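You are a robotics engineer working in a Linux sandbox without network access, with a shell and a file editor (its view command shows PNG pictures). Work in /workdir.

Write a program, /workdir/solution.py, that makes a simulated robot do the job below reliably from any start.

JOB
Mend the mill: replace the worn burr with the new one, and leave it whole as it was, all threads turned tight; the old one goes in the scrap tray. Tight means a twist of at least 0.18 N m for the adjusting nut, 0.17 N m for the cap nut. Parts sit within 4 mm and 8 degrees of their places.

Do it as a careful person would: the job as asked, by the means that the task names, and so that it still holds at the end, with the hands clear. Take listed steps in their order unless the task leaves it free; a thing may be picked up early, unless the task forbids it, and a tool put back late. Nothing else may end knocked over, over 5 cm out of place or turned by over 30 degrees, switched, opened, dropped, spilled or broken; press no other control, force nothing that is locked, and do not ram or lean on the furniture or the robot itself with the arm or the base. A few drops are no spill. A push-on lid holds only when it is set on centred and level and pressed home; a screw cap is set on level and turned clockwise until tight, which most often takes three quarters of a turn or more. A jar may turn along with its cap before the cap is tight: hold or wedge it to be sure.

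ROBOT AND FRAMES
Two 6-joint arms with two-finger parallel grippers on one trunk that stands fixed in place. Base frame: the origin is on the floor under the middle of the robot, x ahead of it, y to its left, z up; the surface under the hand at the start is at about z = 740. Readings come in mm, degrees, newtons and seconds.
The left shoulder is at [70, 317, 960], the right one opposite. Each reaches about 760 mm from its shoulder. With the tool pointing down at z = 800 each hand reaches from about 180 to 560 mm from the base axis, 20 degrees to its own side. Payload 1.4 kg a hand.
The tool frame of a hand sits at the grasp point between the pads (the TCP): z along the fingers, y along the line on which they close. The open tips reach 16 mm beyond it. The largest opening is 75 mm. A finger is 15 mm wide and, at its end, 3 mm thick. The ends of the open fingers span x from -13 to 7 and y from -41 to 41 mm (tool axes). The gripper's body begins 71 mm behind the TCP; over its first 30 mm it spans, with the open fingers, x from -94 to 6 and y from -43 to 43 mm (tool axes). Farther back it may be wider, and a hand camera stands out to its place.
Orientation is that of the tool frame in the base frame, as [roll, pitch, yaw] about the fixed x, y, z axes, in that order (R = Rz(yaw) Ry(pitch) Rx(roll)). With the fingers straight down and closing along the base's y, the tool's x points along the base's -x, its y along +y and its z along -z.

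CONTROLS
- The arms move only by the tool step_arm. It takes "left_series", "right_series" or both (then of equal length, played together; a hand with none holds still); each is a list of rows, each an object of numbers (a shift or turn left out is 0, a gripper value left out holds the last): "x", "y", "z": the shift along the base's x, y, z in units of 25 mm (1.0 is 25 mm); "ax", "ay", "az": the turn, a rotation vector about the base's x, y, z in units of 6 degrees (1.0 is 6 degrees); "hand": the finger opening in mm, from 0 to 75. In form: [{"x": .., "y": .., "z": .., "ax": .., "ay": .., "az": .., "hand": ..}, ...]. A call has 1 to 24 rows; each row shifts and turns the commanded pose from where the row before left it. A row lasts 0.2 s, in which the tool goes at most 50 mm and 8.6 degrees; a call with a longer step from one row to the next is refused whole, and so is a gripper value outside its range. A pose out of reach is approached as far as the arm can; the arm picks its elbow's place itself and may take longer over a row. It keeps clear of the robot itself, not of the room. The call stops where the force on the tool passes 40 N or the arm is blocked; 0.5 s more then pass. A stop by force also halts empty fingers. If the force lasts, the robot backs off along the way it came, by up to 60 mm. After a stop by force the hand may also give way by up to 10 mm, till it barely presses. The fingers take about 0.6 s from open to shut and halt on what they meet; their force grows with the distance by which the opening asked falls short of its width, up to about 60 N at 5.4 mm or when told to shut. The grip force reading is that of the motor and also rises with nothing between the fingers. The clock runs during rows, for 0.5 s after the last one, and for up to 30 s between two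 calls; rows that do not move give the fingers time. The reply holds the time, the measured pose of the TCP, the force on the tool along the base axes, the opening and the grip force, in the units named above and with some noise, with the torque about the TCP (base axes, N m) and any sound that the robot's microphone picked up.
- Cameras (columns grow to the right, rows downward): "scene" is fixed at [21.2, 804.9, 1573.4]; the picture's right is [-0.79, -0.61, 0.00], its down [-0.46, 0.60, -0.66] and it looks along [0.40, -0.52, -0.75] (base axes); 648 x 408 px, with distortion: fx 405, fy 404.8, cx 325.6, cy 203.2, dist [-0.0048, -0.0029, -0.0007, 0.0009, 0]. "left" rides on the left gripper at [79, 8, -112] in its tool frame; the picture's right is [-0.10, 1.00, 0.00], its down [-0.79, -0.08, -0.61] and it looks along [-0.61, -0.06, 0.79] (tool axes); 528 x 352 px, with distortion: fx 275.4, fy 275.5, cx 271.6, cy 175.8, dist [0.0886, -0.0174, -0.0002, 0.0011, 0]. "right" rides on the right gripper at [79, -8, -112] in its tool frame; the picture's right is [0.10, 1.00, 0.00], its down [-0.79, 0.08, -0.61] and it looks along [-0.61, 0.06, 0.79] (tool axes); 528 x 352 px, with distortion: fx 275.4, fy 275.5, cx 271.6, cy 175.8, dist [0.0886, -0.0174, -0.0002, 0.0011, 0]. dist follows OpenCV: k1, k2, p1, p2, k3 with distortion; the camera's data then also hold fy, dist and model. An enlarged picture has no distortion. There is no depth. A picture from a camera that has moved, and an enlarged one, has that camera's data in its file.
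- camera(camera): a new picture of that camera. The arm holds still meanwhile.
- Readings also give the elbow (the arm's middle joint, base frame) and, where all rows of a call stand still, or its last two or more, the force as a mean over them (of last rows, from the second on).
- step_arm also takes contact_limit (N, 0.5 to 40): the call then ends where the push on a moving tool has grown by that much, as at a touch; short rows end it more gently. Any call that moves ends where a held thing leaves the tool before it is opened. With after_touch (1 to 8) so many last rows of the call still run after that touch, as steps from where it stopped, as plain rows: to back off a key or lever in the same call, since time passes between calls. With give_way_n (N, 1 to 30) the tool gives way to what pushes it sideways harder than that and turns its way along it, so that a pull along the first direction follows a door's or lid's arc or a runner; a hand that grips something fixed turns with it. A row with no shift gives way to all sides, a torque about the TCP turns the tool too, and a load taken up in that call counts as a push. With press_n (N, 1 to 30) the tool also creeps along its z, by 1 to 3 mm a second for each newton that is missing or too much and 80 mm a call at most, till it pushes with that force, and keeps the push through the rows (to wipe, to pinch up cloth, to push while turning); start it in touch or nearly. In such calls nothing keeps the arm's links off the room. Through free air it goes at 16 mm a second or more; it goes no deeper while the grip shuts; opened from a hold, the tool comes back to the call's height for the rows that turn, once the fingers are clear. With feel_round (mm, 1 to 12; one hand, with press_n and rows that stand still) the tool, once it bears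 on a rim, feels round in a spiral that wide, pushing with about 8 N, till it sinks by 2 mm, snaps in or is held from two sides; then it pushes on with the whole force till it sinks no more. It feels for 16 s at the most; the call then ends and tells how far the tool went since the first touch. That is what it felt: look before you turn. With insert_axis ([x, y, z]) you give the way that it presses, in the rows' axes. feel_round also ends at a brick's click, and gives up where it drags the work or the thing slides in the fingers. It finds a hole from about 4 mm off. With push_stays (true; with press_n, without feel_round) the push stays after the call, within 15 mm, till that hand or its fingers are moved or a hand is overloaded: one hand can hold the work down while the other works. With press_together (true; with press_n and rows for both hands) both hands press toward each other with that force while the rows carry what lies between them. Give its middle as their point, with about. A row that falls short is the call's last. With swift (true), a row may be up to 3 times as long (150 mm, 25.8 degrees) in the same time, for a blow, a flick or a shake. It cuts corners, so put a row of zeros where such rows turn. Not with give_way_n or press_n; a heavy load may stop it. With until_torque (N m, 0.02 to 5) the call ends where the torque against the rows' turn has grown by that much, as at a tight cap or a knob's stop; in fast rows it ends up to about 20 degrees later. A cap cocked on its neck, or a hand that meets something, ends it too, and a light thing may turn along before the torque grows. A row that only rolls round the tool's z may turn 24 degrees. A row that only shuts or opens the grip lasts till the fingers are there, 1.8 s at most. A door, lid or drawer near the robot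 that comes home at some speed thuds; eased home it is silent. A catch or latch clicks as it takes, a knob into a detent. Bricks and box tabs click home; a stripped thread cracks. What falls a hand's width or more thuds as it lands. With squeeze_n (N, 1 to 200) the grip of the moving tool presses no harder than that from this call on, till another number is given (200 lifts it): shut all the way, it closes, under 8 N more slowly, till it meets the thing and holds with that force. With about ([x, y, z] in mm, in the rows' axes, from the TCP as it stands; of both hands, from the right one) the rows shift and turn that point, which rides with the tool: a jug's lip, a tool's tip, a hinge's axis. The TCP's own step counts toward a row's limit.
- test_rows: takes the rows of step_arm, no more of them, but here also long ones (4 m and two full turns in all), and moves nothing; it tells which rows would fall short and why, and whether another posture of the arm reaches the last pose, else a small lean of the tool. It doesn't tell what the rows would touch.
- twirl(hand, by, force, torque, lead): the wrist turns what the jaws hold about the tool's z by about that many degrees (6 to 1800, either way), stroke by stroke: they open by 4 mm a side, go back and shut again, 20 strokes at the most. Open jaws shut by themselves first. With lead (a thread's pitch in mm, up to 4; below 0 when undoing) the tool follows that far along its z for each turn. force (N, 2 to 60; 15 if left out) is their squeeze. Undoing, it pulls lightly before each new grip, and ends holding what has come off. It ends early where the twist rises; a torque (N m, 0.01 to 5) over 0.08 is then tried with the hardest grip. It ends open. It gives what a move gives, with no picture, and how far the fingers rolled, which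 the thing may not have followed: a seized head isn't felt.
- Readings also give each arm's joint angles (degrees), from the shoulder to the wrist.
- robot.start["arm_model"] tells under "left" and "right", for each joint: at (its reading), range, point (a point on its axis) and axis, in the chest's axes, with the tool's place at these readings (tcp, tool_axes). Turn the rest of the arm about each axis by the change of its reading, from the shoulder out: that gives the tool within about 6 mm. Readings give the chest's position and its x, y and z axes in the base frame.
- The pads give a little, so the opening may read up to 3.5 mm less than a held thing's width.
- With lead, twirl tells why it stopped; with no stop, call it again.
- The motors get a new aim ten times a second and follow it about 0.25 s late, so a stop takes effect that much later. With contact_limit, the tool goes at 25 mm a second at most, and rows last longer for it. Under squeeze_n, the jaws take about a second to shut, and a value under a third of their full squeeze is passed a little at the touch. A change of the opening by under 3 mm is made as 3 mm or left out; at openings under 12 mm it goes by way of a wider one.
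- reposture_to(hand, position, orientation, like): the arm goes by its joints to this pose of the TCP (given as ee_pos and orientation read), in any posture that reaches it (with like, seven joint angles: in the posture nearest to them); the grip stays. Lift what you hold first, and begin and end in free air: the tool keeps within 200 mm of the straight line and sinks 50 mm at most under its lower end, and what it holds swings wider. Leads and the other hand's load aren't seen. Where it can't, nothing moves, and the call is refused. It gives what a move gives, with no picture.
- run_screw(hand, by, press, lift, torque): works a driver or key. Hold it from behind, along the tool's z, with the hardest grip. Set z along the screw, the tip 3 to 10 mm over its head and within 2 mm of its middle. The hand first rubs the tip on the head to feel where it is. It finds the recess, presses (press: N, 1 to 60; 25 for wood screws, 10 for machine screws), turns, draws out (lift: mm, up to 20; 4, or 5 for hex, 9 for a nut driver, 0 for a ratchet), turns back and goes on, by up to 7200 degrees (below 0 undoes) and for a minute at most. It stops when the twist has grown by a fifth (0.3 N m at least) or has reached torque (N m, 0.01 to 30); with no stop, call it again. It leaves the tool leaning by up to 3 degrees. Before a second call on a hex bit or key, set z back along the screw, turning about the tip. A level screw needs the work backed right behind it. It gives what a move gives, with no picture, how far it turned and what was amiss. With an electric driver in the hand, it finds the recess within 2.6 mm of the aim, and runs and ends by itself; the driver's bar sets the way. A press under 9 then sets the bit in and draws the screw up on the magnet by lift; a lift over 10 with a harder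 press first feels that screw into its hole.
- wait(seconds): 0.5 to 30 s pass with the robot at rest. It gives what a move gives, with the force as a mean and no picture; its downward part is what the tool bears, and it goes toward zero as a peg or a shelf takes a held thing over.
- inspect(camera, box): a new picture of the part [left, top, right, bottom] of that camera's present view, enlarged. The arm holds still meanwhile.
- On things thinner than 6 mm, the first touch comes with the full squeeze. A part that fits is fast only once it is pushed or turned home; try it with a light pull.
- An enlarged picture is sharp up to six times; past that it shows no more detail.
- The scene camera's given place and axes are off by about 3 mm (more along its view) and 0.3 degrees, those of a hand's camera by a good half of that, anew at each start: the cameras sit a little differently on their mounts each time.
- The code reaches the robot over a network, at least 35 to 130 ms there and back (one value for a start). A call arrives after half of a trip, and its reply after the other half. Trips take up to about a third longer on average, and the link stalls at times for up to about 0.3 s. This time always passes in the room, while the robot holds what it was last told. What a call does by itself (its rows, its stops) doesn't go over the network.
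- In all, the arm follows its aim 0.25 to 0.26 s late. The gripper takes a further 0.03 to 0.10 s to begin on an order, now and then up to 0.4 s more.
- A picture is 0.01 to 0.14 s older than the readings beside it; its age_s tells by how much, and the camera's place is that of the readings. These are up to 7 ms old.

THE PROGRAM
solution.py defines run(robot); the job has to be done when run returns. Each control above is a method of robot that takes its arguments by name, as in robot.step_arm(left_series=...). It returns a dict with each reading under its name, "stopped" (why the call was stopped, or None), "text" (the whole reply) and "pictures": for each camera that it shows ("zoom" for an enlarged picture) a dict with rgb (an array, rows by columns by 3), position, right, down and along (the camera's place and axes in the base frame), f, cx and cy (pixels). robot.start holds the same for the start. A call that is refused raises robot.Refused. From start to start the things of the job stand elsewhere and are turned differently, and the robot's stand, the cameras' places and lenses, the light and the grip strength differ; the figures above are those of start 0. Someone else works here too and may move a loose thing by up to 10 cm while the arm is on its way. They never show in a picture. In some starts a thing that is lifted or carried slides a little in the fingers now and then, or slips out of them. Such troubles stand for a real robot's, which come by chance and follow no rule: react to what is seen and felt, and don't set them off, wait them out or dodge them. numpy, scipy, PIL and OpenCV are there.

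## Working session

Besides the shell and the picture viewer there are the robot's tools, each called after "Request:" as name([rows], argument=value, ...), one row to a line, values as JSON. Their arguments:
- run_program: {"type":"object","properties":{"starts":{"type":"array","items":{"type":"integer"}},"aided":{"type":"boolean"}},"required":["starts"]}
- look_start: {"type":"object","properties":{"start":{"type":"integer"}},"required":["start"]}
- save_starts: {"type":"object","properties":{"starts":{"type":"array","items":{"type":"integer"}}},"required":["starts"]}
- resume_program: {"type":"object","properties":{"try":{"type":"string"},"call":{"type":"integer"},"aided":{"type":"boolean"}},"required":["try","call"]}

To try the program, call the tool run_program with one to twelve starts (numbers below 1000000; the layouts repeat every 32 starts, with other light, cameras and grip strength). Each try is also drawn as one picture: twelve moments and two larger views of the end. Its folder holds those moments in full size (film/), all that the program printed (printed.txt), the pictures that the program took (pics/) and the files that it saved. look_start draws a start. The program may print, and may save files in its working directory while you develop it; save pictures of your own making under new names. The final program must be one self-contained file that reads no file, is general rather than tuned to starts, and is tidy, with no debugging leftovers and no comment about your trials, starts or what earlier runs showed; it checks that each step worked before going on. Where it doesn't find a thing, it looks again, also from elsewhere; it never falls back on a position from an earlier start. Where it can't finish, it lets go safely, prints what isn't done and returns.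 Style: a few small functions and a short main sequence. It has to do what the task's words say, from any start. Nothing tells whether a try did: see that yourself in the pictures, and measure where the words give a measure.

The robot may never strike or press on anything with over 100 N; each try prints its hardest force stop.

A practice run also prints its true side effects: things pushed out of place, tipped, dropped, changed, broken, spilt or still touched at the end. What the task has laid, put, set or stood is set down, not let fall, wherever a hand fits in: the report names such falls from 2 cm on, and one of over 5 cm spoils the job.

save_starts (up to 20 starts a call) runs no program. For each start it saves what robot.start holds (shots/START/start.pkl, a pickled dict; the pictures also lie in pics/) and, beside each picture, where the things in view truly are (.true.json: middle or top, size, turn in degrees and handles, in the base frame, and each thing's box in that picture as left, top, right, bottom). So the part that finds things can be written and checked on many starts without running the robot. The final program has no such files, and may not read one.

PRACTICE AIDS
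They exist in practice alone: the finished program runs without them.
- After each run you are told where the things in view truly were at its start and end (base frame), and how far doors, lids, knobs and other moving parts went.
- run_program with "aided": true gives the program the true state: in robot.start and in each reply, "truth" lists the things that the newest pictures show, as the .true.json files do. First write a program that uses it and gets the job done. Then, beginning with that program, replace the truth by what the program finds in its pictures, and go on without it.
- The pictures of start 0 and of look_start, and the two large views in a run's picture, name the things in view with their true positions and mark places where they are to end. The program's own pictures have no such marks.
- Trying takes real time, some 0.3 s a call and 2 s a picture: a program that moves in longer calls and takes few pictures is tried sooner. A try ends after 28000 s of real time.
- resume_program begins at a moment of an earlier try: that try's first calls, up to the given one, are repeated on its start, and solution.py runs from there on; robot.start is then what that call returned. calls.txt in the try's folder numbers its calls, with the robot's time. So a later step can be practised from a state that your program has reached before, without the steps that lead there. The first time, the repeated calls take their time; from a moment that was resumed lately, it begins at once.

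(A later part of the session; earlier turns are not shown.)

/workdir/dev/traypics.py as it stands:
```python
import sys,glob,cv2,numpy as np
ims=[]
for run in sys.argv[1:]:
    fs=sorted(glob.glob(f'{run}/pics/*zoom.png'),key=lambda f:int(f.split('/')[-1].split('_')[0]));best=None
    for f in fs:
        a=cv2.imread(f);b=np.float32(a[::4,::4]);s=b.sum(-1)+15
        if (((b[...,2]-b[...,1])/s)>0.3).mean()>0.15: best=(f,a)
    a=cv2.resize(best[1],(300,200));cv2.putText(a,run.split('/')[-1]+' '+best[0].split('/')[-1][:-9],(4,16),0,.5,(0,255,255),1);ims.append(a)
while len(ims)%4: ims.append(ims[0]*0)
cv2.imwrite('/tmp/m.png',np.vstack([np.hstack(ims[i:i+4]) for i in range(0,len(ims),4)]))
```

Request:
run_program(starts=[224,225,226,227,228,229,230,231,232,233,234,235])

```text
start 224: the program ran to its end; ended at 1934 s after 1358 calls; force stops 0; side effects: none; picture: runs/051_start224/film.png
truly, at the start (base frame, mm): coffee mill middle [532.0, 335.0, 822.0], turned -116.0 degrees; grounds drawer middle [518.0, 341.0, 772.0], turned -116.0 degrees; burr middle [497.0, 75.0, 753.0], turned -159.0 degrees; copper hopper cover middle [532.0, 335.0, 865.0], turned -116.0 degrees; crank handle middle [513.0, 294.0, 901.0], turned -116.0 degrees; cap nut middle [532.0, 335.0, 903.0], turned -116.0 degrees; scrap top [540.0, -60.0, 744.0], turned -90.0 degrees; scrap tray middle [540.0, -60.0, 751.0], turned -90.0 degrees
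truly, at the end (base frame, mm): coffee mill middle [532.0, 335.0, 822.0], turned -116.0 degrees; grounds drawer middle [518.0, 342.0, 772.0], turned -116.0 degrees; copper hopper cover middle [533.0, 335.0, 865.0], turned -116.0 degrees; crank handle middle [512.0, 295.0, 901.0], turned -117.0 degrees; cap nut middle [532.0, 335.0, 903.0], turned -119.0 degrees; worn burr middle [538.0, -64.0, 757.0], turned -157.0 degrees; scrap top [540.0, -60.0, 744.0], turned -90.0 degrees

start 225: the program ran to its end; ended at 1778 s after 1276 calls; force stops 0; side effects: none; picture: runs/051_start225/film.png
truly, at the start (base frame, mm): coffee mill middle [492.0, 304.0, 822.0], turned -60.0 degrees; grounds drawer middle [479.0, 296.0, 772.0], turned -60.0 degrees; burr middle [580.0, 158.0, 753.0], turned -161.0 degrees; copper hopper cover middle [492.0, 304.0, 865.0], turned -60.0 degrees; crank handle middle [515.0, 265.0, 901.0], turned -60.0 degrees; cap nut middle [492.0, 304.0, 903.0], turned -60.0 degrees; scrap top [497.0, -36.0, 744.0], turned 100.0 degrees; scrap tray middle [497.0, -36.0, 751.0], turned 100.0 degrees
truly, at the end (base frame, mm): coffee mill middle [492.0, 304.0, 822.0], turned -60.0 degrees; grounds drawer middle [479.0, 296.0, 772.0], turned -60.0 degrees; copper hopper cover middle [492.0, 303.0, 865.0], turned -60.0 degrees; crank handle middle [514.0, 265.0, 901.0], turned -61.0 degrees; cap nut middle [492.0, 304.0, 903.0], turned 32.0 degrees; worn burr middle [490.0, -30.0, 757.0], turned -97.0 degrees; scrap top [497.0, -36.0, 744.0], turned 100.0 degrees

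start 226: the program ran to its end; ended at 1917 s after 1403 calls; force stops 0; side effects: none; picture: runs/051_start226/film.png
truly, at the start (base frame, mm): coffee mill middle [497.0, 345.0, 822.0], turned -89.0 degrees; grounds drawer middle [481.0, 345.0, 772.0], turned -89.0 degrees; burr middle [398.0, 133.0, 753.0], turned -102.0 degrees; copper hopper cover middle [497.0, 345.0, 865.0], turned -89.0 degrees; crank handle middle [497.0, 301.0, 901.0], turned -89.0 degrees; cap nut middle [497.0, 345.0, 903.0], turned -89.0 degrees; scrap top [555.0, 97.0, 744.0], turned -70.0 degrees
truly, at the end (base frame, mm): coffee mill middle [497.0, 346.0, 822.0], turned -90.0 degrees; grounds drawer middle [481.0, 346.0, 772.0], turned -90.0 degrees; copper hopper cover middle [497.0, 346.0, 865.0], turned -90.0 degrees; crank handle middle [497.0, 302.0, 901.0], turned -91.0 degrees; cap nut middle [497.0, 346.0, 903.0], turned 1.0 degrees; worn burr middle [551.0, 100.0, 757.0], turned -120.0 degrees; scrap top [556.0, 97.0, 744.0], turned -70.0 degrees
Another go: the crank is not where it should be.

start 227: the program ran to its end; ended at 2035 s after 1513 calls; force stops 0; side effects: none; picture: runs/051_start227/film.png
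truly, at the start (base frame, mm): coffee mill middle [463.0, 99.0, 822.0], turned -86.0 degrees; grounds drawer middle [447.0, 98.0, 772.0], turned -86.0 degrees; burr middle [651.0, 38.0, 753.0], turned 40.0 degrees; copper hopper cover middle [463.0, 99.0, 865.0], turned -86.0 degrees; crank handle middle [465.0, 55.0, 901.0], turned -86.0 degrees; cap nut middle [463.0, 99.0, 903.0], turned -86.0 degrees; scrap top [590.0, -110.0, 744.0], turned -90.0 degrees; scrap tray middle [590.0, -110.0, 751.0], turned -90.0 degrees; leaflet middle [837.0, 285.0, 873.0], turned -88.0 degrees
truly, at the end (base frame, mm): coffee mill middle [463.0, 99.0, 822.0], turned -87.0 degrees; grounds drawer middle [447.0, 98.0, 772.0], turned -87.0 degrees; copper hopper cover middle [463.0, 100.0, 865.0], turned -87.0 degrees; crank handle middle [463.0, 54.0, 901.0], turned -89.0 degrees; cap nut middle [463.0, 99.0, 903.0], turned 114.0 degrees; worn burr middle [576.0, -111.0, 757.0], turned -134.0 degrees; scrap top [591.0, -110.0, 744.0], turned -90.0 degrees

start 228: the program ran to its end; ended at 1710 s after 1280 calls; force stops 0; side effects: none; picture: runs/051_start228/film.png
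truly, at the start (base frame, mm): coffee mill middle [496.0, 192.0, 822.0], turned -80.0 degrees; grounds drawer middle [481.0, 189.0, 772.0], turned -80.0 degrees; burr middle [515.0, 19.0, 753.0], turned -91.0 degrees; copper hopper cover middle [496.0, 192.0, 865.0], turned -80.0 degrees; crank handle middle [504.0, 149.0, 901.0], turned -80.0 degrees; cap nut middle [496.0, 192.0, 903.0], turned -80.0 degrees; scrap top [491.0, -97.0, 744.0], turned -30.0 degrees; scrap tray middle [491.0, -97.0, 751.0], turned -30.0 degrees
truly, at the end (base frame, mm): coffee mill middle [496.0, 192.0, 822.0], turned -80.0 degrees; grounds drawer middle [481.0, 190.0, 772.0], turned -80.0 degrees; copper hopper cover middle [497.0, 193.0, 865.0], turned -80.0 degrees; crank handle middle [504.0, 149.0, 901.0], turned -80.0 degrees; cap nut middle [496.0, 192.0, 903.0], turned 21.0 degrees; worn burr middle [489.0, -94.0, 757.0], turned -107.0 degrees; scrap top [491.0, -97.0, 744.0], turned -30.0 degrees

start 229: the program ran to its end; ended at 1933 s after 1338 calls; force stops 0; side effects: none; picture: runs/051_start229/film.png
truly, at the start (base frame, mm): coffee mill middle [515.0, 297.0, 822.0], turned -160.0 degrees; grounds drawer middle [509.0, 312.0, 772.0], turned -160.0 degrees; burr middle [571.0, 128.0, 753.0], turned -144.0 degrees; copper hopper cover middle [515.0, 297.0, 865.0], turned -160.0 degrees; crank handle middle [473.0, 282.0, 901.0], turned -160.0 degrees; cap nut middle [515.0, 297.0, 903.0], turned -160.0 degrees; scrap top [452.0, -3.0, 744.0], turned -132.0 degrees; scrap tray middle [452.0, -3.0, 751.0], turned -132.0 degrees
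truly, at the end (base frame, mm): coffee mill middle [515.0, 297.0, 822.0], turned -160.0 degrees; grounds drawer middle [509.0, 312.0, 772.0], turned -160.0 degrees; copper hopper cover middle [515.0, 297.0, 865.0], turned -161.0 degrees; crank handle middle [473.0, 284.0, 901.0], turned -162.0 degrees; cap nut middle [515.0, 297.0, 903.0], turned -121.0 degrees
Another go: the cap nut is not where it should be.

start 230: the program ran to its end; ended at 1842 s after 1286 calls; force stops 0; side effects: none; picture: runs/051_start230/film.png
truly, at the start (base frame, mm): coffee mill middle [413.0, 55.0, 822.0], turned -107.0 degrees; grounds drawer middle [397.0, 60.0, 772.0], turned -107.0 degrees; burr middle [539.0, 143.0, 753.0], turned 55.0 degrees; copper hopper cover middle [413.0, 55.0, 865.0], turned -107.0 degrees; crank handle middle [400.0, 13.0, 901.0], turned -107.0 degrees; cap nut middle [413.0, 55.0, 903.0], turned -107.0 degrees; scrap top [528.0, -135.0, 744.0], turned -81.0 degrees; scrap tray middle [528.0, -135.0, 751.0], turned -81.0 degrees
truly, at the end (base frame, mm): coffee mill middle [413.0, 55.0, 822.0], turned -107.0 degrees; grounds drawer middle [398.0, 60.0, 772.0], turned -107.0 degrees; copper hopper cover middle [413.0, 55.0, 865.0], turned -108.0 degrees; crank handle middle [400.0, 13.0, 901.0], turned -108.0 degrees; cap nut middle [413.0, 55.0, 903.0], turned -6.0 degrees; worn burr middle [532.0, -138.0, 757.0], turned -152.0 degrees; scrap top [528.0, -135.0, 744.0], turned -81.0 degrees

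start 231: the program ran to its end; ended at 1163 s after 883 calls; force stops 0; side effects: none; picture: runs/051_start231/film.png
truly, at the start (base frame, mm): coffee mill middle [369.0, 86.0, 822.0], turned -86.0 degrees; grounds drawer middle [353.0, 85.0, 772.0], turned -86.0 degrees; burr middle [519.0, 156.0, 753.0], turned 35.0 degrees; copper hopper cover middle [369.0, 86.0, 865.0], turned -86.0 degrees; crank handle middle [373.0, 41.0, 901.0], turned -86.0 degrees; cap nut middle [369.0, 86.0, 903.0], turned -86.0 degrees; scrap top [489.0, -146.0, 744.0], turned -90.0 degrees; scrap tray middle [489.0, -146.0, 751.0], turned -90.0 degrees; leaflet middle [723.0, 64.0, 873.0], turned -104.0 degrees
truly, at the end (base frame, mm): coffee mill middle [369.0, 86.0, 822.0], turned -86.0 degrees; grounds drawer middle [353.0, 85.0, 772.0], turned -86.0 degrees; grinding ring middle [369.0, 86.0, 824.0], turned -86.0 degrees; burr middle [519.0, 156.0, 753.0], turned 35.0 degrees; spacer sleeve middle [497.0, 327.0, 744.0], turned -27.0 degrees; copper hopper cover middle [378.0, 487.0, 755.0], turned -17.0 degrees; crank handle middle [463.0, 401.0, 760.0], turned 16.0 degrees; adjusting nut middle [367.0, 328.0, 745.0], turned 38.0 degrees; cap nut middle [430.0, 280.0, 750.0], turned 23.0 degrees; worn burr middle [363.0, 613.0, 753.0], turned -1.0 degrees; scrap top [489.0, -146.0, 744.0], turned -90.0 degrees
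Another go: the spacer does not come to stand.
Another go: the spacer is not where it should be.
Another go: the worn burr is not where it should be.
Another go: the worn burr is not where it should be.
Another go: the worn burr is not where it should be.
Another go: the worn burr is not where it should be.
Another go: the worn burr is not where it should be.
Another go: the worn burr is not where it should be.
Another go: the worn burr is not where it should be.
Another go: the worn burr is not where it should be.
Another go: the worn burr is not where it should be.
Stopped: the worn burr resists all goes. Not done: scrap the worn burr, fit the new burr, fit the spacer, fit the adjusting nut, tighten the adjusting nut, fit the cover, fit the crank, point the crank, fit the cap nut, lock the cap nut

start 232: the program ran to its end; ended at 1991 s after 1429 calls; force stops 0; side effects: none; picture: runs/051_start232/film.png
truly, at the start (base frame, mm): coffee mill middle [418.0, 47.0, 822.0], turned -84.0 degrees; grounds drawer middle [402.0, 46.0, 772.0], turned -84.0 degrees; burr middle [455.0, -77.0, 753.0], turned -49.0 degrees; copper hopper cover middle [418.0, 48.0, 865.0], turned -84.0 degrees; crank handle middle [423.0, 3.0, 901.0], turned -84.0 degrees; cap nut middle [418.0, 47.0, 903.0], turned -84.0 degrees; scrap tray middle [490.0, -210.0, 751.0], turned -90.0 degrees; leaflet middle [716.0, 95.0, 873.0], turned -100.0 degrees
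truly, at the end (base frame, mm): coffee mill middle [418.0, 48.0, 822.0], turned -84.0 degrees; grounds drawer middle [402.0, 46.0, 772.0], turned -84.0 degrees; copper hopper cover middle [418.0, 48.0, 865.0], turned -81.0 degrees; crank handle middle [423.0, 4.0, 901.0], turned -84.0 degrees; cap nut middle [418.0, 48.0, 903.0], turned 17.0 degrees
Another go: the crank is not where it should be.

start 233: the program ran to its end; ended at 1977 s after 1374 calls; force stops 0; side effects: none; picture: runs/051_start233/film.png
truly, at the start (base frame, mm): coffee mill middle [340.0, -66.0, 822.0], turned -114.0 degrees; burr middle [454.0, -131.0, 753.0], turned 11.0 degrees; copper hopper cover middle [340.0, -66.0, 865.0], turned -114.0 degrees; crank handle middle [321.0, -106.0, 901.0], turned -114.0 degrees; cap nut middle [340.0, -66.0, 903.0], turned -114.0 degrees; scrap top [233.0, -389.0, 744.0], turned -135.0 degrees; scrap tray middle [233.0, -389.0, 751.0], turned -135.0 degrees; leaflet middle [667.0, -253.0, 873.0], turned -127.0 degrees
truly, at the end (base frame, mm): coffee mill middle [340.0, -65.0, 822.0], turned -114.0 degrees; grounds drawer middle [325.0, -59.0, 772.0], turned -114.0 degrees; copper hopper cover middle [339.0, -66.0, 865.0], turned -119.0 degrees; crank handle middle [321.0, -106.0, 901.0], turned -115.0 degrees; cap nut middle [340.0, -65.0, 903.0], turned -54.0 degrees; worn burr middle [232.0, -388.0, 757.0], turned 156.0 degrees; scrap top [233.0, -389.0, 744.0], turned -135.0 degrees; scrap tray middle [233.0, -389.0, 751.0], turned -135.0 degrees
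Another go: stopped in row 5 (right hand): the held thing left the tool; the commanded pose is now the measured one.

start 234: the program ran to its end; ended at 1787 s after 1263 calls; force stops 0; side effects: none; picture: runs/051_start234/film.png
truly, at the start (base frame, mm): coffee mill middle [363.0, 167.0, 822.0], turned -71.0 degrees; grounds drawer middle [348.0, 162.0, 772.0], turned -71.0 degrees; burr middle [486.0, 218.0, 753.0], turned 178.0 degrees; copper hopper cover middle [363.0, 167.0, 865.0], turned -71.0 degrees; crank handle middle [378.0, 125.0, 901.0], turned -71.0 degrees; cap nut middle [363.0, 167.0, 903.0], turned -71.0 degrees; scrap top [361.0, 1.0, 744.0], turned 2.0 degrees; leaflet middle [684.0, 150.0, 873.0], turned -92.0 degrees; scrap tray middle [361.0, 1.0, 751.0], turned 2.0 degrees
truly, at the end (base frame, mm): coffee mill middle [363.0, 167.0, 822.0], turned -71.0 degrees; grounds drawer middle [348.0, 162.0, 772.0], turned -71.0 degrees; grinding ring middle [363.0, 168.0, 824.0], turned -71.0 degrees; burr middle [363.0, 168.0, 831.0], turned 130.0 degrees; copper hopper cover middle [363.0, 167.0, 865.0], turned -70.0 degrees; crank handle middle [375.0, 125.0, 901.0], turned -73.0 degrees; adjusting nut middle [363.0, 167.0, 858.0], turned 45.0 degrees; cap nut middle [363.0, 167.0, 903.0], turned 27.0 degrees; worn burr middle [358.0, 4.0, 757.0], turned -92.0 degrees; scrap top [361.0, 1.0, 744.0], turned 2.0 degrees
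Another go: the new burr is not where it should be.

start 235: the program ran to its end; ended at 1820 s after 1323 calls; force stops 0; side effects: none; picture: runs/051_start235/film.png
truly, at the start (base frame, mm): coffee mill middle [410.0, 240.0, 822.0], turned -81.0 degrees; grounds drawer middle [395.0, 237.0, 772.0], turned -81.0 degrees; copper hopper cover middle [410.0, 240.0, 865.0], turned -81.0 degrees; crank handle middle [418.0, 196.0, 901.0], turned -81.0 degrees; cap nut middle [410.0, 240.0, 903.0], turned -81.0 degrees; scrap top [447.0, -19.0, 744.0], turned -20.0 degrees; scrap tray middle [447.0, -19.0, 751.0], turned -20.0 degrees; leaflet middle [657.0, 169.0, 873.0], turned -88.0 degrees
truly, at the end (base frame, mm): coffee mill middle [410.0, 240.0, 822.0], turned -81.0 degrees; grounds drawer middle [394.0, 238.0, 772.0], turned -81.0 degrees; copper hopper cover middle [410.0, 241.0, 865.0], turned -82.0 degrees; crank handle middle [417.0, 196.0, 901.0], turned -81.0 degrees; cap nut middle [410.0, 240.0, 903.0], turned 15.0 degrees; worn burr middle [448.0, -19.0, 757.0], turned -111.0 degrees; scrap top [448.0, -19.0, 744.0], turned -20.0 degrees
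```

```bash
cd /workdir; ls; ls runs | tail -30; wc -l solution.py; cmp solution.py dev/sol_051.py && echo same; python3 dev/traypics.py runs/051_start229 runs/051_start232; cat runs/051_start231/printed.txt | tail -40; ls runs/051_start231/pics | tail -60
```

```text
dev
pics
runs
shots
solution.py
start0
043_start212
043_start213
043_start214
043_start215
043_start216
043_start217
043_start218
043_start219
043_start220
043_start221
043_start222
043_start223
045_start215
046_start0
047_start215
048_start215
049_start215
050_start215
051_start224
051_start225
051_start226
051_start227
051_start228
051_start229
051_start230
051_start231
051_start232
051_start233
051_start234
051_start235
1385 solution.py
same
Another go: the spacer does not come to stand.
Another go: the spacer is not where it should be.
Another go: the worn burr is not where it should be.
Another go: the worn burr is not where it should be.
Another go: the worn burr is not where it should be.
Another go: the worn burr is not where it should be.
Another go: the worn burr is not where it should be.
Another go: the worn burr is not where it should be.
Another go: the worn burr is not where it should be.
Another go: the worn burr is not where it should be.
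Another go: the worn burr is not where it should be.
Stopped: the worn burr resists all goes. Not done: scrap the worn burr, fit the new burr, fit the spacer, fit the adjusting nut, tighten the adjusting nut, fit the cover, fit the crank, point the crank, fit the cap nut, lock the cap nut
835_left.json
835_left.png
836_zoom.json
836_zoom.png
840_zoom.json
840_zoom.png
852_zoom.json
852_zoom.png
855_zoom.json
855_zoom.png
856_zoom.json
856_zoom.png
863_zoom.json
863_zoom.png
864_left.json
864_left.png
865_zoom.json
865_zoom.png
869_zoom.json
869_zoom.png
873_zoom.json
873_zoom.png
876_zoom.json
876_zoom.png
877_zoom.json
877_zoom.png
884_zoom.json
884_zoom.png
885_left.json
885_left.png
886_zoom.json
886_zoom.png
890_zoom.json
890_zoom.png
894_zoom.json
894_zoom.png
902_zoom.json
902_zoom.png
903_zoom.json
903_zoom.png
911_zoom.json
911_zoom.png
912_left.json
912_left.png
913_zoom.json
913_zoom.png
917_zoom.json
917_zoom.png
918_left.json
918_left.png
919_zoom.json
919_zoom.png
923_zoom.json
923_zoom.png
934_zoom.json
934_zoom.png
937_zoom.json
937_zoom.png
938_zoom.json
938_zoom.png
```

```bash
cd /workdir; sed -n 1,480p solution.py
```

```text
"""Replaces the worn burr of a coffee mill.

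Things are found by fitting their shapes to the edges in the hand cameras' pictures. The mill is also the landmark
on which each arm learns how far its readings are off. Every step is checked by sight or by feel; after a setback
the part is looked for again, stood up if it fell over, and the step is repeated. Units are mm, degrees and N.
"""
from collections import namedtuple
from itertools import product

import cv2
import numpy as np
from numpy.linalg import inv, norm
from scipy.ndimage import binary_erosion, distance_transform_edt
from scipy.spatial import cKDTree
from scipy.spatial.transform import Rotation

UP = np.array([0, 0, 1.0])
TABLE = 740.0
GRID = np.stack(np.meshgrid(np.arange(120, 800, 4), np.arange(-700, 760, 4), TABLE), -1)[:, :, 0]  # places on the table
PINCH = np.array([-0.5, 0, 12])  # where the fingertips take a part, in the tool frame
PLAY = 0.2  # degrees by which a joint's error changes from one pose to another
EYE = np.array([79, 7.6, -112.7])  # the left hand's camera, in the tool frame


class Trouble(Exception):
    """The job cannot go on."""


class Setback(Trouble):
    """A step did not work out, and is worth another go."""


# ---------------------------------------------------------------- geometry

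def turn(vector):
    return cv2.Rodrigues(np.radians(np.array(vector, float)))[0]


def turn_of(R):
    return np.degrees(Rotation.from_matrix(R).as_rotvec())


def frame(place=(0, 0, 0), R=np.eye(3)):
    T = np.eye(4)
    T[:3, :3], T[:3, 3] = R, place
    return T


def apply(T, points):
    return np.asarray(points, float) @ T[:3, :3].T + T[:3, 3]


def unit(v):
    return v / np.maximum(norm(v, axis=-1, keepdims=True), 1e-9)


def difference(A, B):
    """The shift and the turn that take pose B to pose A."""
    return np.r_[A[:3, 3] - B[:3, 3], turn_of(A[:3, :3] @ B[:3, :3].T)]


def raised(T, height):
    return frame(height * UP) @ T


def wrap(angle):
    return (angle + 180) % 360 - 180


def yaw_of(T):
    return np.degrees(np.arctan2(T[1, 0], T[0, 0]))


def upright(place, yaw):
    return frame(place, turn(yaw * UP))


def turned(T, by, about):
    """The pose turned round the vertical through a point."""
    return upright(about, by) @ frame(-about) @ T


def circle(point, radius):
    return point + np.array([turn(angle * UP) @ [radius, 0, 0] for angle in range(0, 360, 10)])


def between(A, B, count):
    """Poses of the hand that take its fingertips straight from A to B."""
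    start = A @ frame(PINCH)
    return [frame(start[:3, 3] + w[:3], turn(w[3:]) @ start[:3, :3]) @ frame(-PINCH)
            for w in np.linspace(0, difference(B @ frame(PINCH), start), count + 1)[1:]]


def pinch(point, heading, lean):
    """The hand's pose with its fingertips at a point, leaning ahead from straight down."""
    R = turn(heading * UP) @ turn([0, 180 - lean, 0])
    return frame(point - R @ PINCH, R)


def lean_of(hand):
    return np.degrees(np.arcsin(-hand[2, 0]))


# ---------------------------------------------------------------- shapes

def line(a, b, gap):
    count = max(2, int(norm(b - a) / gap))
    return a + np.linspace(0.08, 0.92, count)[:, None] * (b - a), np.tile(unit(b - a), (count, 1))


class Lathe:
    """A turned body. Its section runs counter-clockwise through corners (radius, z, rounding);
    a corner given without a rounding shows no edge."""

    def __init__(self, *corners, at=(0, 0, 0)):
        self.at, self.corners = np.array(at, float), np.array([c[:2] for c in corners], float)
        self.foot = self.corners[:, 1].min()
        normals = unit(np.roll(self.corners, -1, 0) - self.corners)[:, ::-1] * [1, -1]
        self.rings, section = [], []
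        for corner, before, after in zip(corners, np.roll(normals, 1, 0), normals):
            rounding = sum(corner[2:])
            centre = corner[:2] - rounding * (before + after) / (1 + before @ after)
            section += [centre + rounding * unit(n) for n in np.linspace(before, after, 5)]
            if corner[2:]:
                self.rings.append((centre, rounding, unit(before + after), unit(before + after) @ after))
        section = np.int32((np.array(section) - [0, self.foot]) * 10 + [0.5, 5.5])
        solid = cv2.fillPoly(np.zeros(section.max(0)[::-1] + 5, np.uint8), [section], 1)
        self.solid = cv2.erode(solid, np.ones((5, 5))) > 0

    def holds(self, points):
        x, y, z = np.moveaxis(points - self.at, -1, 0)
        rows, columns = self.solid.shape
        return self.solid[np.int32(np.clip((z - self.foot) * 10 + 5.5, 0, rows - 1)),
                          np.int32(np.minimum(np.hypot(x, y) * 10 + 0.5, columns - 1))]

    def edges(self, eye, gap):
        eye = eye - self.at
        for (r, z), rounding, middle, spread in self.rings:
            a = np.linspace(0, 2 * np.pi, max(12, int(2 * np.pi * r / gap)), endpoint=False)
            out = np.c_[np.cos(a), np.sin(a), 0 * a]
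            n = unit(np.c_[eye[2] - z + 0 * a, r - out @ eye])
            n *= np.sign(n @ middle)[:, None]
            rim = n @ middle > spread
            n[~rim] = middle
            points = self.at + out * (r + rounding * n[:, :1]) + UP * (z + rounding * n[:, 1:])
            shows = rim | (rounding < 0.7)
            yield points[shows], np.cross(UP, out)[shows]
        for (r0, z0), (r1, z1) in zip(self.corners, self.corners[1:]):
            if z1 - z0 >= 3:
                c = (r0 + (r1 - r0) / (z1 - z0) * (eye[2] - z0)) / np.hypot(*eye[:2])
                for side in (1, -1) if abs(c) < 0.9 else ():
                    a = np.arctan2(eye[1], eye[0]) + side * np.arccos(c)
                    out = np.array([np.cos(a), np.sin(a), 0])
                    yield line(self.at + r0 * out + z0 * UP, self.at + r1 * out + z1 * UP, gap)


class Block:
    """A box with rounded edges."""

    def __init__(self, low, high, rounding):
        self.at, self.rounding = np.add(high, low) / 2, rounding
        self.half = np.subtract(high, low) / 2 - rounding

    def holds(self, points):
        return norm(np.maximum(np.abs(points - self.at) - self.half + 0.15, 0), axis=-1) <= self.rounding

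    def edges(self, eye, gap):
        for k in np.flatnonzero(self.half > 8):
            along, u, v = np.roll(np.eye(3), -k, 0)
            for a, b in ((u, v), (u, -v), (-u, v), (-u, -v)):
                corner = self.at + (a + b) * self.half
                n = unit(np.cross(along, eye - corner))
                if (n @ a) * (n @ b) >= 0:
                    corner = corner + self.rounding * n * np.sign(n @ (a + b))
                    yield line(corner - along * self.half, corner + along * self.half, gap)


class Rim(Block):
    """The upper edge of a box that is open at the top."""

    def holds(self, points):
        return super().holds(points) & (np.abs(points - self.at) > self.half - 4)[..., :2].any(-1)


class Gripper:
    """The fingers at some opening, as their own camera sees them; swollen by a margin in what they hide."""
    OUTLINE = np.array([(5.4, 16.1, -30), (5.4, 8, -11.4), (5.4, 3.1, 15.8), (5.4, 0.3, 15.8), (-8.1, 0.3, 15.8),
                        (-36.2, 0.3, -25)])

    def __init__(self, opening, margin=0.8):
        self.half, self.margin = opening / 2, margin

    def holds(self, points):
        x, y, z, m = points[..., 0], np.abs(points[..., 1]) - self.half, points[..., 2], self.margin
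        thickness = np.interp(z, (-50, -11.4, 15.8), (26, 8, 3.1))
        finger = (z < 15.8 + m) & (x < 5.4 + m) & (x > 0.69 * z - 19 - m) & (y > -m) & (y < thickness + m)
        return finger | ((z < -55) & (x < 10))

    def edges(self, eye, gap):
        for side in (1, -1):
            path = (self.OUTLINE + [0, self.half, 0]) * [1, side, 1]
            yield from (line(a, b, gap) for a, b in zip(path, path[1:]))


class Placed:
    """Shapes at a pose. Unless shown, they only hide what lies behind them."""

    def __init__(self, shapes, pose, shown=False):
        self.shapes, self.pose, self.shown = shapes, pose, shown

    def holds(self, points):
        local = apply(inv(self.pose), points)
        return np.any([shape.holds(local) for shape in self.shapes], 0)

    def edges(self, eye, gap):
        for shape in self.shapes if self.shown else ():
            for points, along in shape.edges(apply(inv(self.pose), eye), gap):
                yield apply(self.pose, points), along @ self.pose[:3, :3].T


def skin_of(shapes):
    """Points all over the surface of some shapes."""
    lattice = np.moveaxis(np.mgrid[-100.5:101:3, -100.5:101:3, 3:166:3], 0, -1)
    inside = np.any([shape.holds(lattice) for shape in shapes], 0)
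    return lattice[inside & ~binary_erosion(inside)]


class Thing:
    """Something to find or to handle. Its pose is that of the middle of its foot.

    radius, middle: its size and half its height;  period: the turn that leaves it alike;
    colour, dark: its patch, and whether that is darker than the table (None if that depends on the light);
    seat, mouth: the heights in the mill of its place, and of the start of its thread;
    hold, width, squeeze: how high, how wide and how hard it is pinched."""

    def __init__(self, name, shapes, radius, middle, colour='other', period=0, dark=None, seat=0, mouth=0, pitch=0,
                 hold=0, width=0, squeeze=30):
        self.name, self.shapes, self.radius, self.middle = name, shapes, radius, middle * UP
        self.colour, self.period, self.dark = colour, period, dark
        self.seat, self.mouth, self.pitch = seat, mouth or seat, pitch
        self.hold, self.width, self.squeeze = hold * UP, width, squeeze
        self.skin, self.forms = skin_of(shapes), [self]

    def may_lie(self, point, width, height, roll, yaw=0):
        """Adds a form in which it may come to rest after a fall: turned by yaw, then rolled over,
        with the point at which it is that wide so high above the table."""
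        pose = frame(height * UP, turn([0, roll, 0])) @ upright((0, 0, 0), yaw) @ frame(np.negative(point))
        self.forms.append(Thing(f'fallen {self.name}', [Placed(self.shapes, pose, True)], self.radius, min(height, 12),
                                period=360 * (roll < 180), hold=max(height, 11), width=width, squeeze=self.squeeze))


MILL = Thing('mill', [
    Block((-68.1, -68.1, 1.3), (68.1, 68.1, 12.3), 0.6), Block((-53.5, -53.5, 5), (53.5, 53.5, 69), 1),
    Block((-59.9, -59.9, 67), (59.9, 59.9, 75.3), 2.5),
    Lathe((16, 76), (30, 76), (30, 92), (46, 107), (49.05, 107.2, 1), (49.05, 110, 1), (45, 110), (26, 93), (16, 93)),
    Lathe((0, 110), (5, 110), (5, 123, 0), (4, 124), (4, 151, 0), (3, 152), (3, 164, 0), (2, 165, 0), (0, 165))],
    75, 60, 'brown', 90)
KNOBS = [Block((-73, -8, 24), (73, 8, 40), 1), Block((-8, -73, 24), (8, 73, 40), 1)]  # the drawer's, on any side
MILL.skin = skin_of(MILL.shapes + KNOBS)
TRAY = Thing('scrap tray', [Rim((-65, -50, 19), (65, 50, 22), 1.4)], 48, 15, 'red', 180)
BURR = [Lathe((5.5, 0), (15, 0, 0.3), (15, 2.5), (9.3, 15.3), (9, 15.8), (9, 25.8, 1), (5.5, 25.8, 0))]
NEW = Thing('new burr', BURR, 15, 11, dark=False, seat=78, hold=22, width=18, squeeze=25)
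WORN = Thing('worn burr', BURR, 15, 11, dark=True, seat=78, hold=22, width=18, squeeze=25)
SPACER = Thing('spacer', [Lathe((5.5, 0), (9, 0, 0.9), (9, 9, 0.9), (5.5, 9, 1))],
               10, 5, dark=True, seat=104, hold=6.3, width=18, squeeze=25)
NUT = Thing('adjusting nut', [Lathe((5.5, 0), (16.1, 0.4, 0), (16.1, 8.5), (16, 8.8), (16, 10, 0.8), (5.5, 10, 0))],
            16, 5, seat=113, mouth=122, pitch=1.5, hold=6.3, width=32)
COVER = Thing('cover', [Lathe((4.6, 0), (48, 0), (49, 1.3, 0), (22.05, 19.1, 0), (11.05, 19.1, 0), (11.05, 30.8, 0.9),
                              (4.6, 30.8, 0))], 45, 10, seat=110, hold=26, width=22)
CRANK = Thing('crank', [
    Lathe((4.5, 0), (10, 0, 0.8), (10, 12, 0.8), (4.5, 12, 0)), Block((8, -5.9, 6.7), (86, 5.9, 11), 0.8),
    Lathe((0, 6), (8.8, 6), (8.8, 11), (7.5, 12), (12.85, 24.3, 10), (12.85, 34.4, 10), (8.5, 40.8, 2), (0, 40.8),
          at=(86, 0, 0))], 12, 6, period=360, dark=True, seat=141, hold=7, width=20, squeeze=50)
CAP = Thing('cap nut', [Lathe((0, 12), (3.2, 12), (3.2, 1), (4.3, 0, 0), (12, 0.2, 0), (12, 13, 0), (9.05, 16.8, 0),
                              (4, 19.2, 0), (0, 19.5))], 13, 10, seat=153, mouth=159, pitch=1, hold=9.3, width=24)
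TIP = 165  # the height of the shaft's end
KNOB = np.array([86, 0, 30])  # on the crank
SAG = frame(1.5 * UP, turn([0, 10, 0]))  # how the crank hangs on the shaft without the cap nut
for burr in (NEW, WORN):
    burr.may_lie(2 * UP, 30, 14.6, 104)
    burr.may_lie(2 * UP, 30, 23.8, 180)
SPACER.may_lie(4.5 * UP, 18, 9, 90)
NUT.may_lie(5 * UP, 32, 16.1, 90)
CAP.may_lie(7 * UP, 24, 12, 90)
for roll in (128, 154, 180):
    CAP.may_lie(6 * UP, 24, 13.6, roll)
CRANK.may_lie(KNOB, 26, 12.9, 77, 90)
CRANK.may_lie(KNOB, 26, 12.9, 77, -90)


# ---------------------------------------------------------------- seeing

Fit = namedtuple('Fit', 'pose quality count change spread')


class View:
    """A picture and the pose of the camera that took it. Its screens are placed shapes that hide things."""

    def __init__(self, picture, correction=np.eye(4)):
        axes = Rotation.from_matrix(np.array([picture['right'], picture['down'], picture['along']]).T).as_matrix()
        self.picture, self.screens = picture, []
        self.pose = correction @ frame(picture['position'], axes)
        self.rgb = cv2.GaussianBlur(picture['rgb'].astype(np.float32), (0, 0), 0.8)
        self.tone = self.rgb @ np.float32([[0.33, 2, -0.5], [0.33, -2, -0.5], [0.33, 0, 1]])
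        self.size = np.array(self.rgb.shape[1::-1])

    def pixels(self, points):
        p, c = self.picture, apply(inv(self.pose), points)
        x, y = np.moveaxis(c[..., :2] / np.maximum(c[..., 2:], 1), -1, 0)
        k1, k2, p1, p2, _ = p.get('dist', np.zeros(5))
        r = np.minimum(x * x + y * y, 2)
        g = 1 + r * (k1 + r * k2)
        x, y = x * g + 2 * p1 * x * y + p2 * (r + 2 * x * x), y * g + p1 * (r + 2 * y * y) + 2 * p2 * x * y
        return np.stack([p['f'] * x + p['cx'], p.get('fy', p['f']) * y + p['cy']], -1)

    def shows(self, points, screens=()):
        pixels = self.pixels(points)
        seen = ((pixels > 3) & (pixels < self.size - 4)).all(-1)
        sight = (self.pose[:3, 3] - points[seen])[:, None]
        length = norm(sight, axis=-1, keepdims=True)
        near_points, near_camera = np.geomspace(0.6, 150, 44)[:, None], np.arange(90, 160, 4)[:, None]
        steps = np.concatenate([near_points / length, 1 - near_camera / length], 1)
        rays = points[seen][:, None] + sight * np.clip(steps, 0.6 / length, 1)
        seen[seen] = ~Placed([*self.screens, *screens], np.eye(4)).holds(rays).any(-1)
        return seen

    def masks(self):
        """Where the picture shows the green table top, something else, the mill's brown and the tray's red."""
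        red, green, blue = np.moveaxis(self.rgb / (self.rgb.sum(-1, keepdims=True) + 15), -1, 0)
        greenness = (2 * green - red - blue) * (green > red)
        bare = greenness > 0.72 * np.median(np.r_[0.1, greenness[greenness > 0.07]])
        tray = red - green > 0.25
        return {'bare': bare, 'other': ~bare & ~tray, 'brown': (red - green > 0.06) & (green > 0.22), 'red': tray}

    def is_dark(self, point):
        """Whether what shows at a point is darker than the table."""
        near = sample(self.tone, self.pixels(point + np.mgrid[-4:5:2, -4:5:2, :1].reshape(3, -1).T)[None])
        return np.median(near[..., 0]) < 0.8 * np.median(np.r_[0, self.tone[self.masks()['bare'], 0]])

    def clutter(self, point, radius, screens):
        """The share of a ring on the table that shows neither table nor tray, where no screen hides it."""
        ring = circle(point, radius)
        ring = self.pixels(ring[self.shows(ring, screens)])
        return share(self.masks()['other'], ring) if len(ring) > 8 else 1

    def blobs(self, colour, height, radius, known):
        """Places on the table with a patch of that colour and size, beside the known points; the clearest first."""
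        centres, covered = GRID + height * UP, np.zeros(self.size[::-1], np.uint8)
        covered[tuple(np.int32(np.clip(self.pixels(known), 0, self.size - 1)).T[::-1])] = 1
        pixels, depth = self.pixels(centres), apply(inv(self.pose), centres)[..., 2:]
        mask = np.float32(self.masks()[colour] & (cv2.dilate(covered, np.ones((7, 7))) == 0))
        size = radius * self.picture['f'] / np.maximum(depth, 1)
        score = sum(weight * sample(mask, pixels + size * scale * np.array([np.cos(a), np.sin(a)])) / 12
                    for scale, weight in ((0.3, 0.4), (0.7, 0.6), (1.7, -1)) for a in np.radians(range(0, 360, 30)))
        score = cv2.blur(score * ((pixels > 0) & (pixels < self.size)).all(-1), (3, 3))
        places = []
        while score.max() > 0.35 and len(places) < 8:
            places.append(GRID.reshape(-1, 3)[score.argmax()])
            score[norm(GRID - places[-1], axis=-1) < 3 * radius] = 0
        return places

    def outline(self, shapes, T):
        """The edge points of the shapes that show at pose T, and the edges' normals in the picture."""
        eye = apply(inv(T), self.pose[:3, 3])
        edges = [edge for shape in shapes for edge in shape.edges(eye, 3.5 * norm(eye) / self.picture['f'])]
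        points, along = map(np.vstack, zip(*edges))
        seen = self.shows(apply(T, points), [Placed(shapes, T)])
        points, along = points[seen], along[seen]
        apart = np.unique(self.pixels(apply(T, points)) // 2.4, axis=0, return_index=True)[1]
        points, along = points[apart], along[apart]
        tangents = unit(self.pixels(apply(T, points + 0.1 * along)) - self.pixels(apply(T, points)))
        return points, tangents[:, ::-1] * [1, -1]

    def nearest_edges(self, pixels, normals, span):
        """How far along each normal the picture has an edge, and how clear that edge is (0 to 1)."""
        d = np.arange(-span - 1, span + 1.1, 0.5)
        n = normals[:, None]
        at = pixels[:, None] + n * d[:, None]
        step = sum(sample(self.tone, at + 0.8 * n + beside) - sample(self.tone, at - 0.8 * n + beside)
                   for beside in np.multiply.outer((-1.5, 0, 1.5), n[..., ::-1] * [1, -1]))
        g = norm(step, axis=-1) / 3 / (sample(self.tone, at)[..., 0].mean(1, keepdims=True) + 25)
        peaks = (g[:, 1:-1] >= g[:, :-2]) & (g[:, 1:-1] > g[:, 2:])
        best = np.argmax(peaks * g[:, 1:-1] * np.exp(-(d[1:-1] / span) ** 2), 1) + 1
        a, b, c = (g[np.arange(len(g)), best + k] for k in (-1, 0, 1))
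        offsets = d[best] + np.clip((a - c) / np.minimum(a - 2 * b + c, -1e-6), -2, 2) / 4
        return offsets, peaks.any(1) * b * b / (b * b + 0.01)

    def best_shift(self, pixels, normals, reach):
        """The shift, up to reach pixels, that lays the most outline points on edges that run their way."""
        stride = max(1, reach / 18)
        tone = cv2.GaussianBlur(self.tone, (0, 0), stride / 2)
        light = 80 * (cv2.blur(tone[..., 0], (7, 7))[..., None] + 25) / stride
        steps = np.arange(-reach, reach + 0.1, stride)
        shifts = np.stack(np.meshgrid(steps, steps), -1).reshape(-1, 2)
        gx, gy = (sample(cv2.Sobel(tone, -1, k, 1 - k, ksize=5) / light, pixels + shifts[:, None]) for k in (1, 0))
        nx, ny = normals[:, :1], normals[:, 1:]
        match = np.maximum(norm(gx * nx + gy * ny, axis=-1) - norm(gx * ny - gy * nx, axis=-1), 0)
        return shifts[np.argmax((match / (match + 0.08)).mean(1))]

    def fit(self, shapes, guess, spread, pivot=(0, 0, 0), reach=0, change=np.zeros(6)):
        """Moves the shapes from a guessed pose, up to reach mm off, onto the picture's edges.
        Spread is the guess's covariance: shifts and turns about the pivot, in the shapes' own axes."""
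        def pose(change):
            return guess @ frame(pivot + change[:3], turn(change[3:])) @ frame(np.negative(pivot))

        trust, reach = inv(spread), reach * self.picture['f'] / norm(apply(guess, pivot) - self.pose[:3, 3])
        for spans in ([0] * int(reach > 0), [20, 14] * int(len(shapes) > 3), [10, 8, 6], [4, 3, 2], [2, 1.5, 1.5]):
            points, normals = self.outline(shapes, pose(change))
            if len(points) < 15:
                return Fit(guess, 0, 0, np.zeros(6), spread)
            pixels = self.pixels(apply(pose(change), points))
            J = np.array([((self.pixels(apply(pose(change + e / 100), points)) - pixels) * normals).sum(1) * 100
                          for e in np.eye(6)]).T
            for span in spans:
                pixels = self.pixels(apply(pose(change), points))
                if span:
                    (offsets, clear), scale = self.nearest_edges(pixels, normals, span), max(0.5, span / 3)
                else:
                    offsets, clear, scale = normals @ self.best_shift(pixels, normals, reach), np.ones(len(J)), 2
                step = np.zeros(6)
                for width in scale * np.array([3, 1.5, 1, 1, 1]):
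                    weights = clear / (1 + ((offsets - J @ step) / width) ** 2) * min(1, 40 / len(J)) * 4
                    after = inv(J.T @ (weights[:, None] * J) + trust)
                    step = after @ (J.T @ (weights * offsets) - trust @ change)
                change = change + step
        on_edge = (clear > 0.25) & (np.abs(offsets - J @ step) < 1.2)
        return Fit(pose(change), on_edge.mean(), on_edge.sum(), change, after)

    def recognise(self, shapes, guesses, spread, pivot, reach):
        """The best fit from several guesses."""
        best = max((self.fit(shapes, guess, spread, pivot, reach) for guess in guesses), key=merit)
        return max(best, self.fit(shapes, best.pose, spread, pivot), key=merit)

    def refine(self, shapes, guess, spread, pivot, reach):
        """The fit from one guess; if that is poor, the best from several guesses around it."""
        best = self.fit(shapes, guess, spread, pivot, reach)
        for start in np.random.default_rng(0).multivariate_normal(np.zeros(6), spread, 5):
            if best.quality < 0.74 and best.count:
                best = max(best, self.fit(shapes, guess, spread, pivot, reach, start), key=merit)
        return best


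def merit(fit):
    return fit.quality * min(fit.count / 40, 1)


def sample(image, pixels):
    x, y = np.moveaxis(np.float32(pixels), -1, 0)
    return cv2.remap(image, x, y, cv2.INTER_LINEAR, borderMode=cv2.BORDER_REPLICATE)


def share(mask, pixels):
    return sample(np.float32(mask), pixels[None]).mean()


def give(shift, tilt, yaw=None):
    """A covariance of poses from their likely errors in mm and degrees."""
    return np.diag(np.square([*np.broadcast_to(shift, 3), tilt, tilt, tilt if yaw is None else yaw]))


# ---------------------------------------------------------------- the arm

def series(rows, opening=None):
    """Rows of shifts (mm) and turns (degrees) in the form that the robot takes."""
    keys, grip = ('x', 'y', 'z', 'ax', 'ay', 'az'), {} if opening is None else {'hand': float(opening)}
    return [dict(zip(keys, (row / np.repeat([25, 6], 3)).tolist()), **grip) for row in rows]


class Arm:
    """One arm. It learns from its camera how far its readings are off, and moves by true poses."""
    JOINTS = [0, 1, 3, 4, 5, 6]

    def __init__(self, robot, side):
        self.robot, self.side, self.sign = robot, side, 1 if side == 'left' else -1
        self.bias = np.zeros(3)
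        self.note(robot.start)
        self.wide = View(robot.start['pictures'][side], inv(self.read))
        eye = EYE * [1, self.sign, 1]
        self.bias, self.wide.pose[:3, 3] = self.read[:3, :3] @ (self.wide.pose[:3, 3] - eye), eye
        self.note(robot.start)
```

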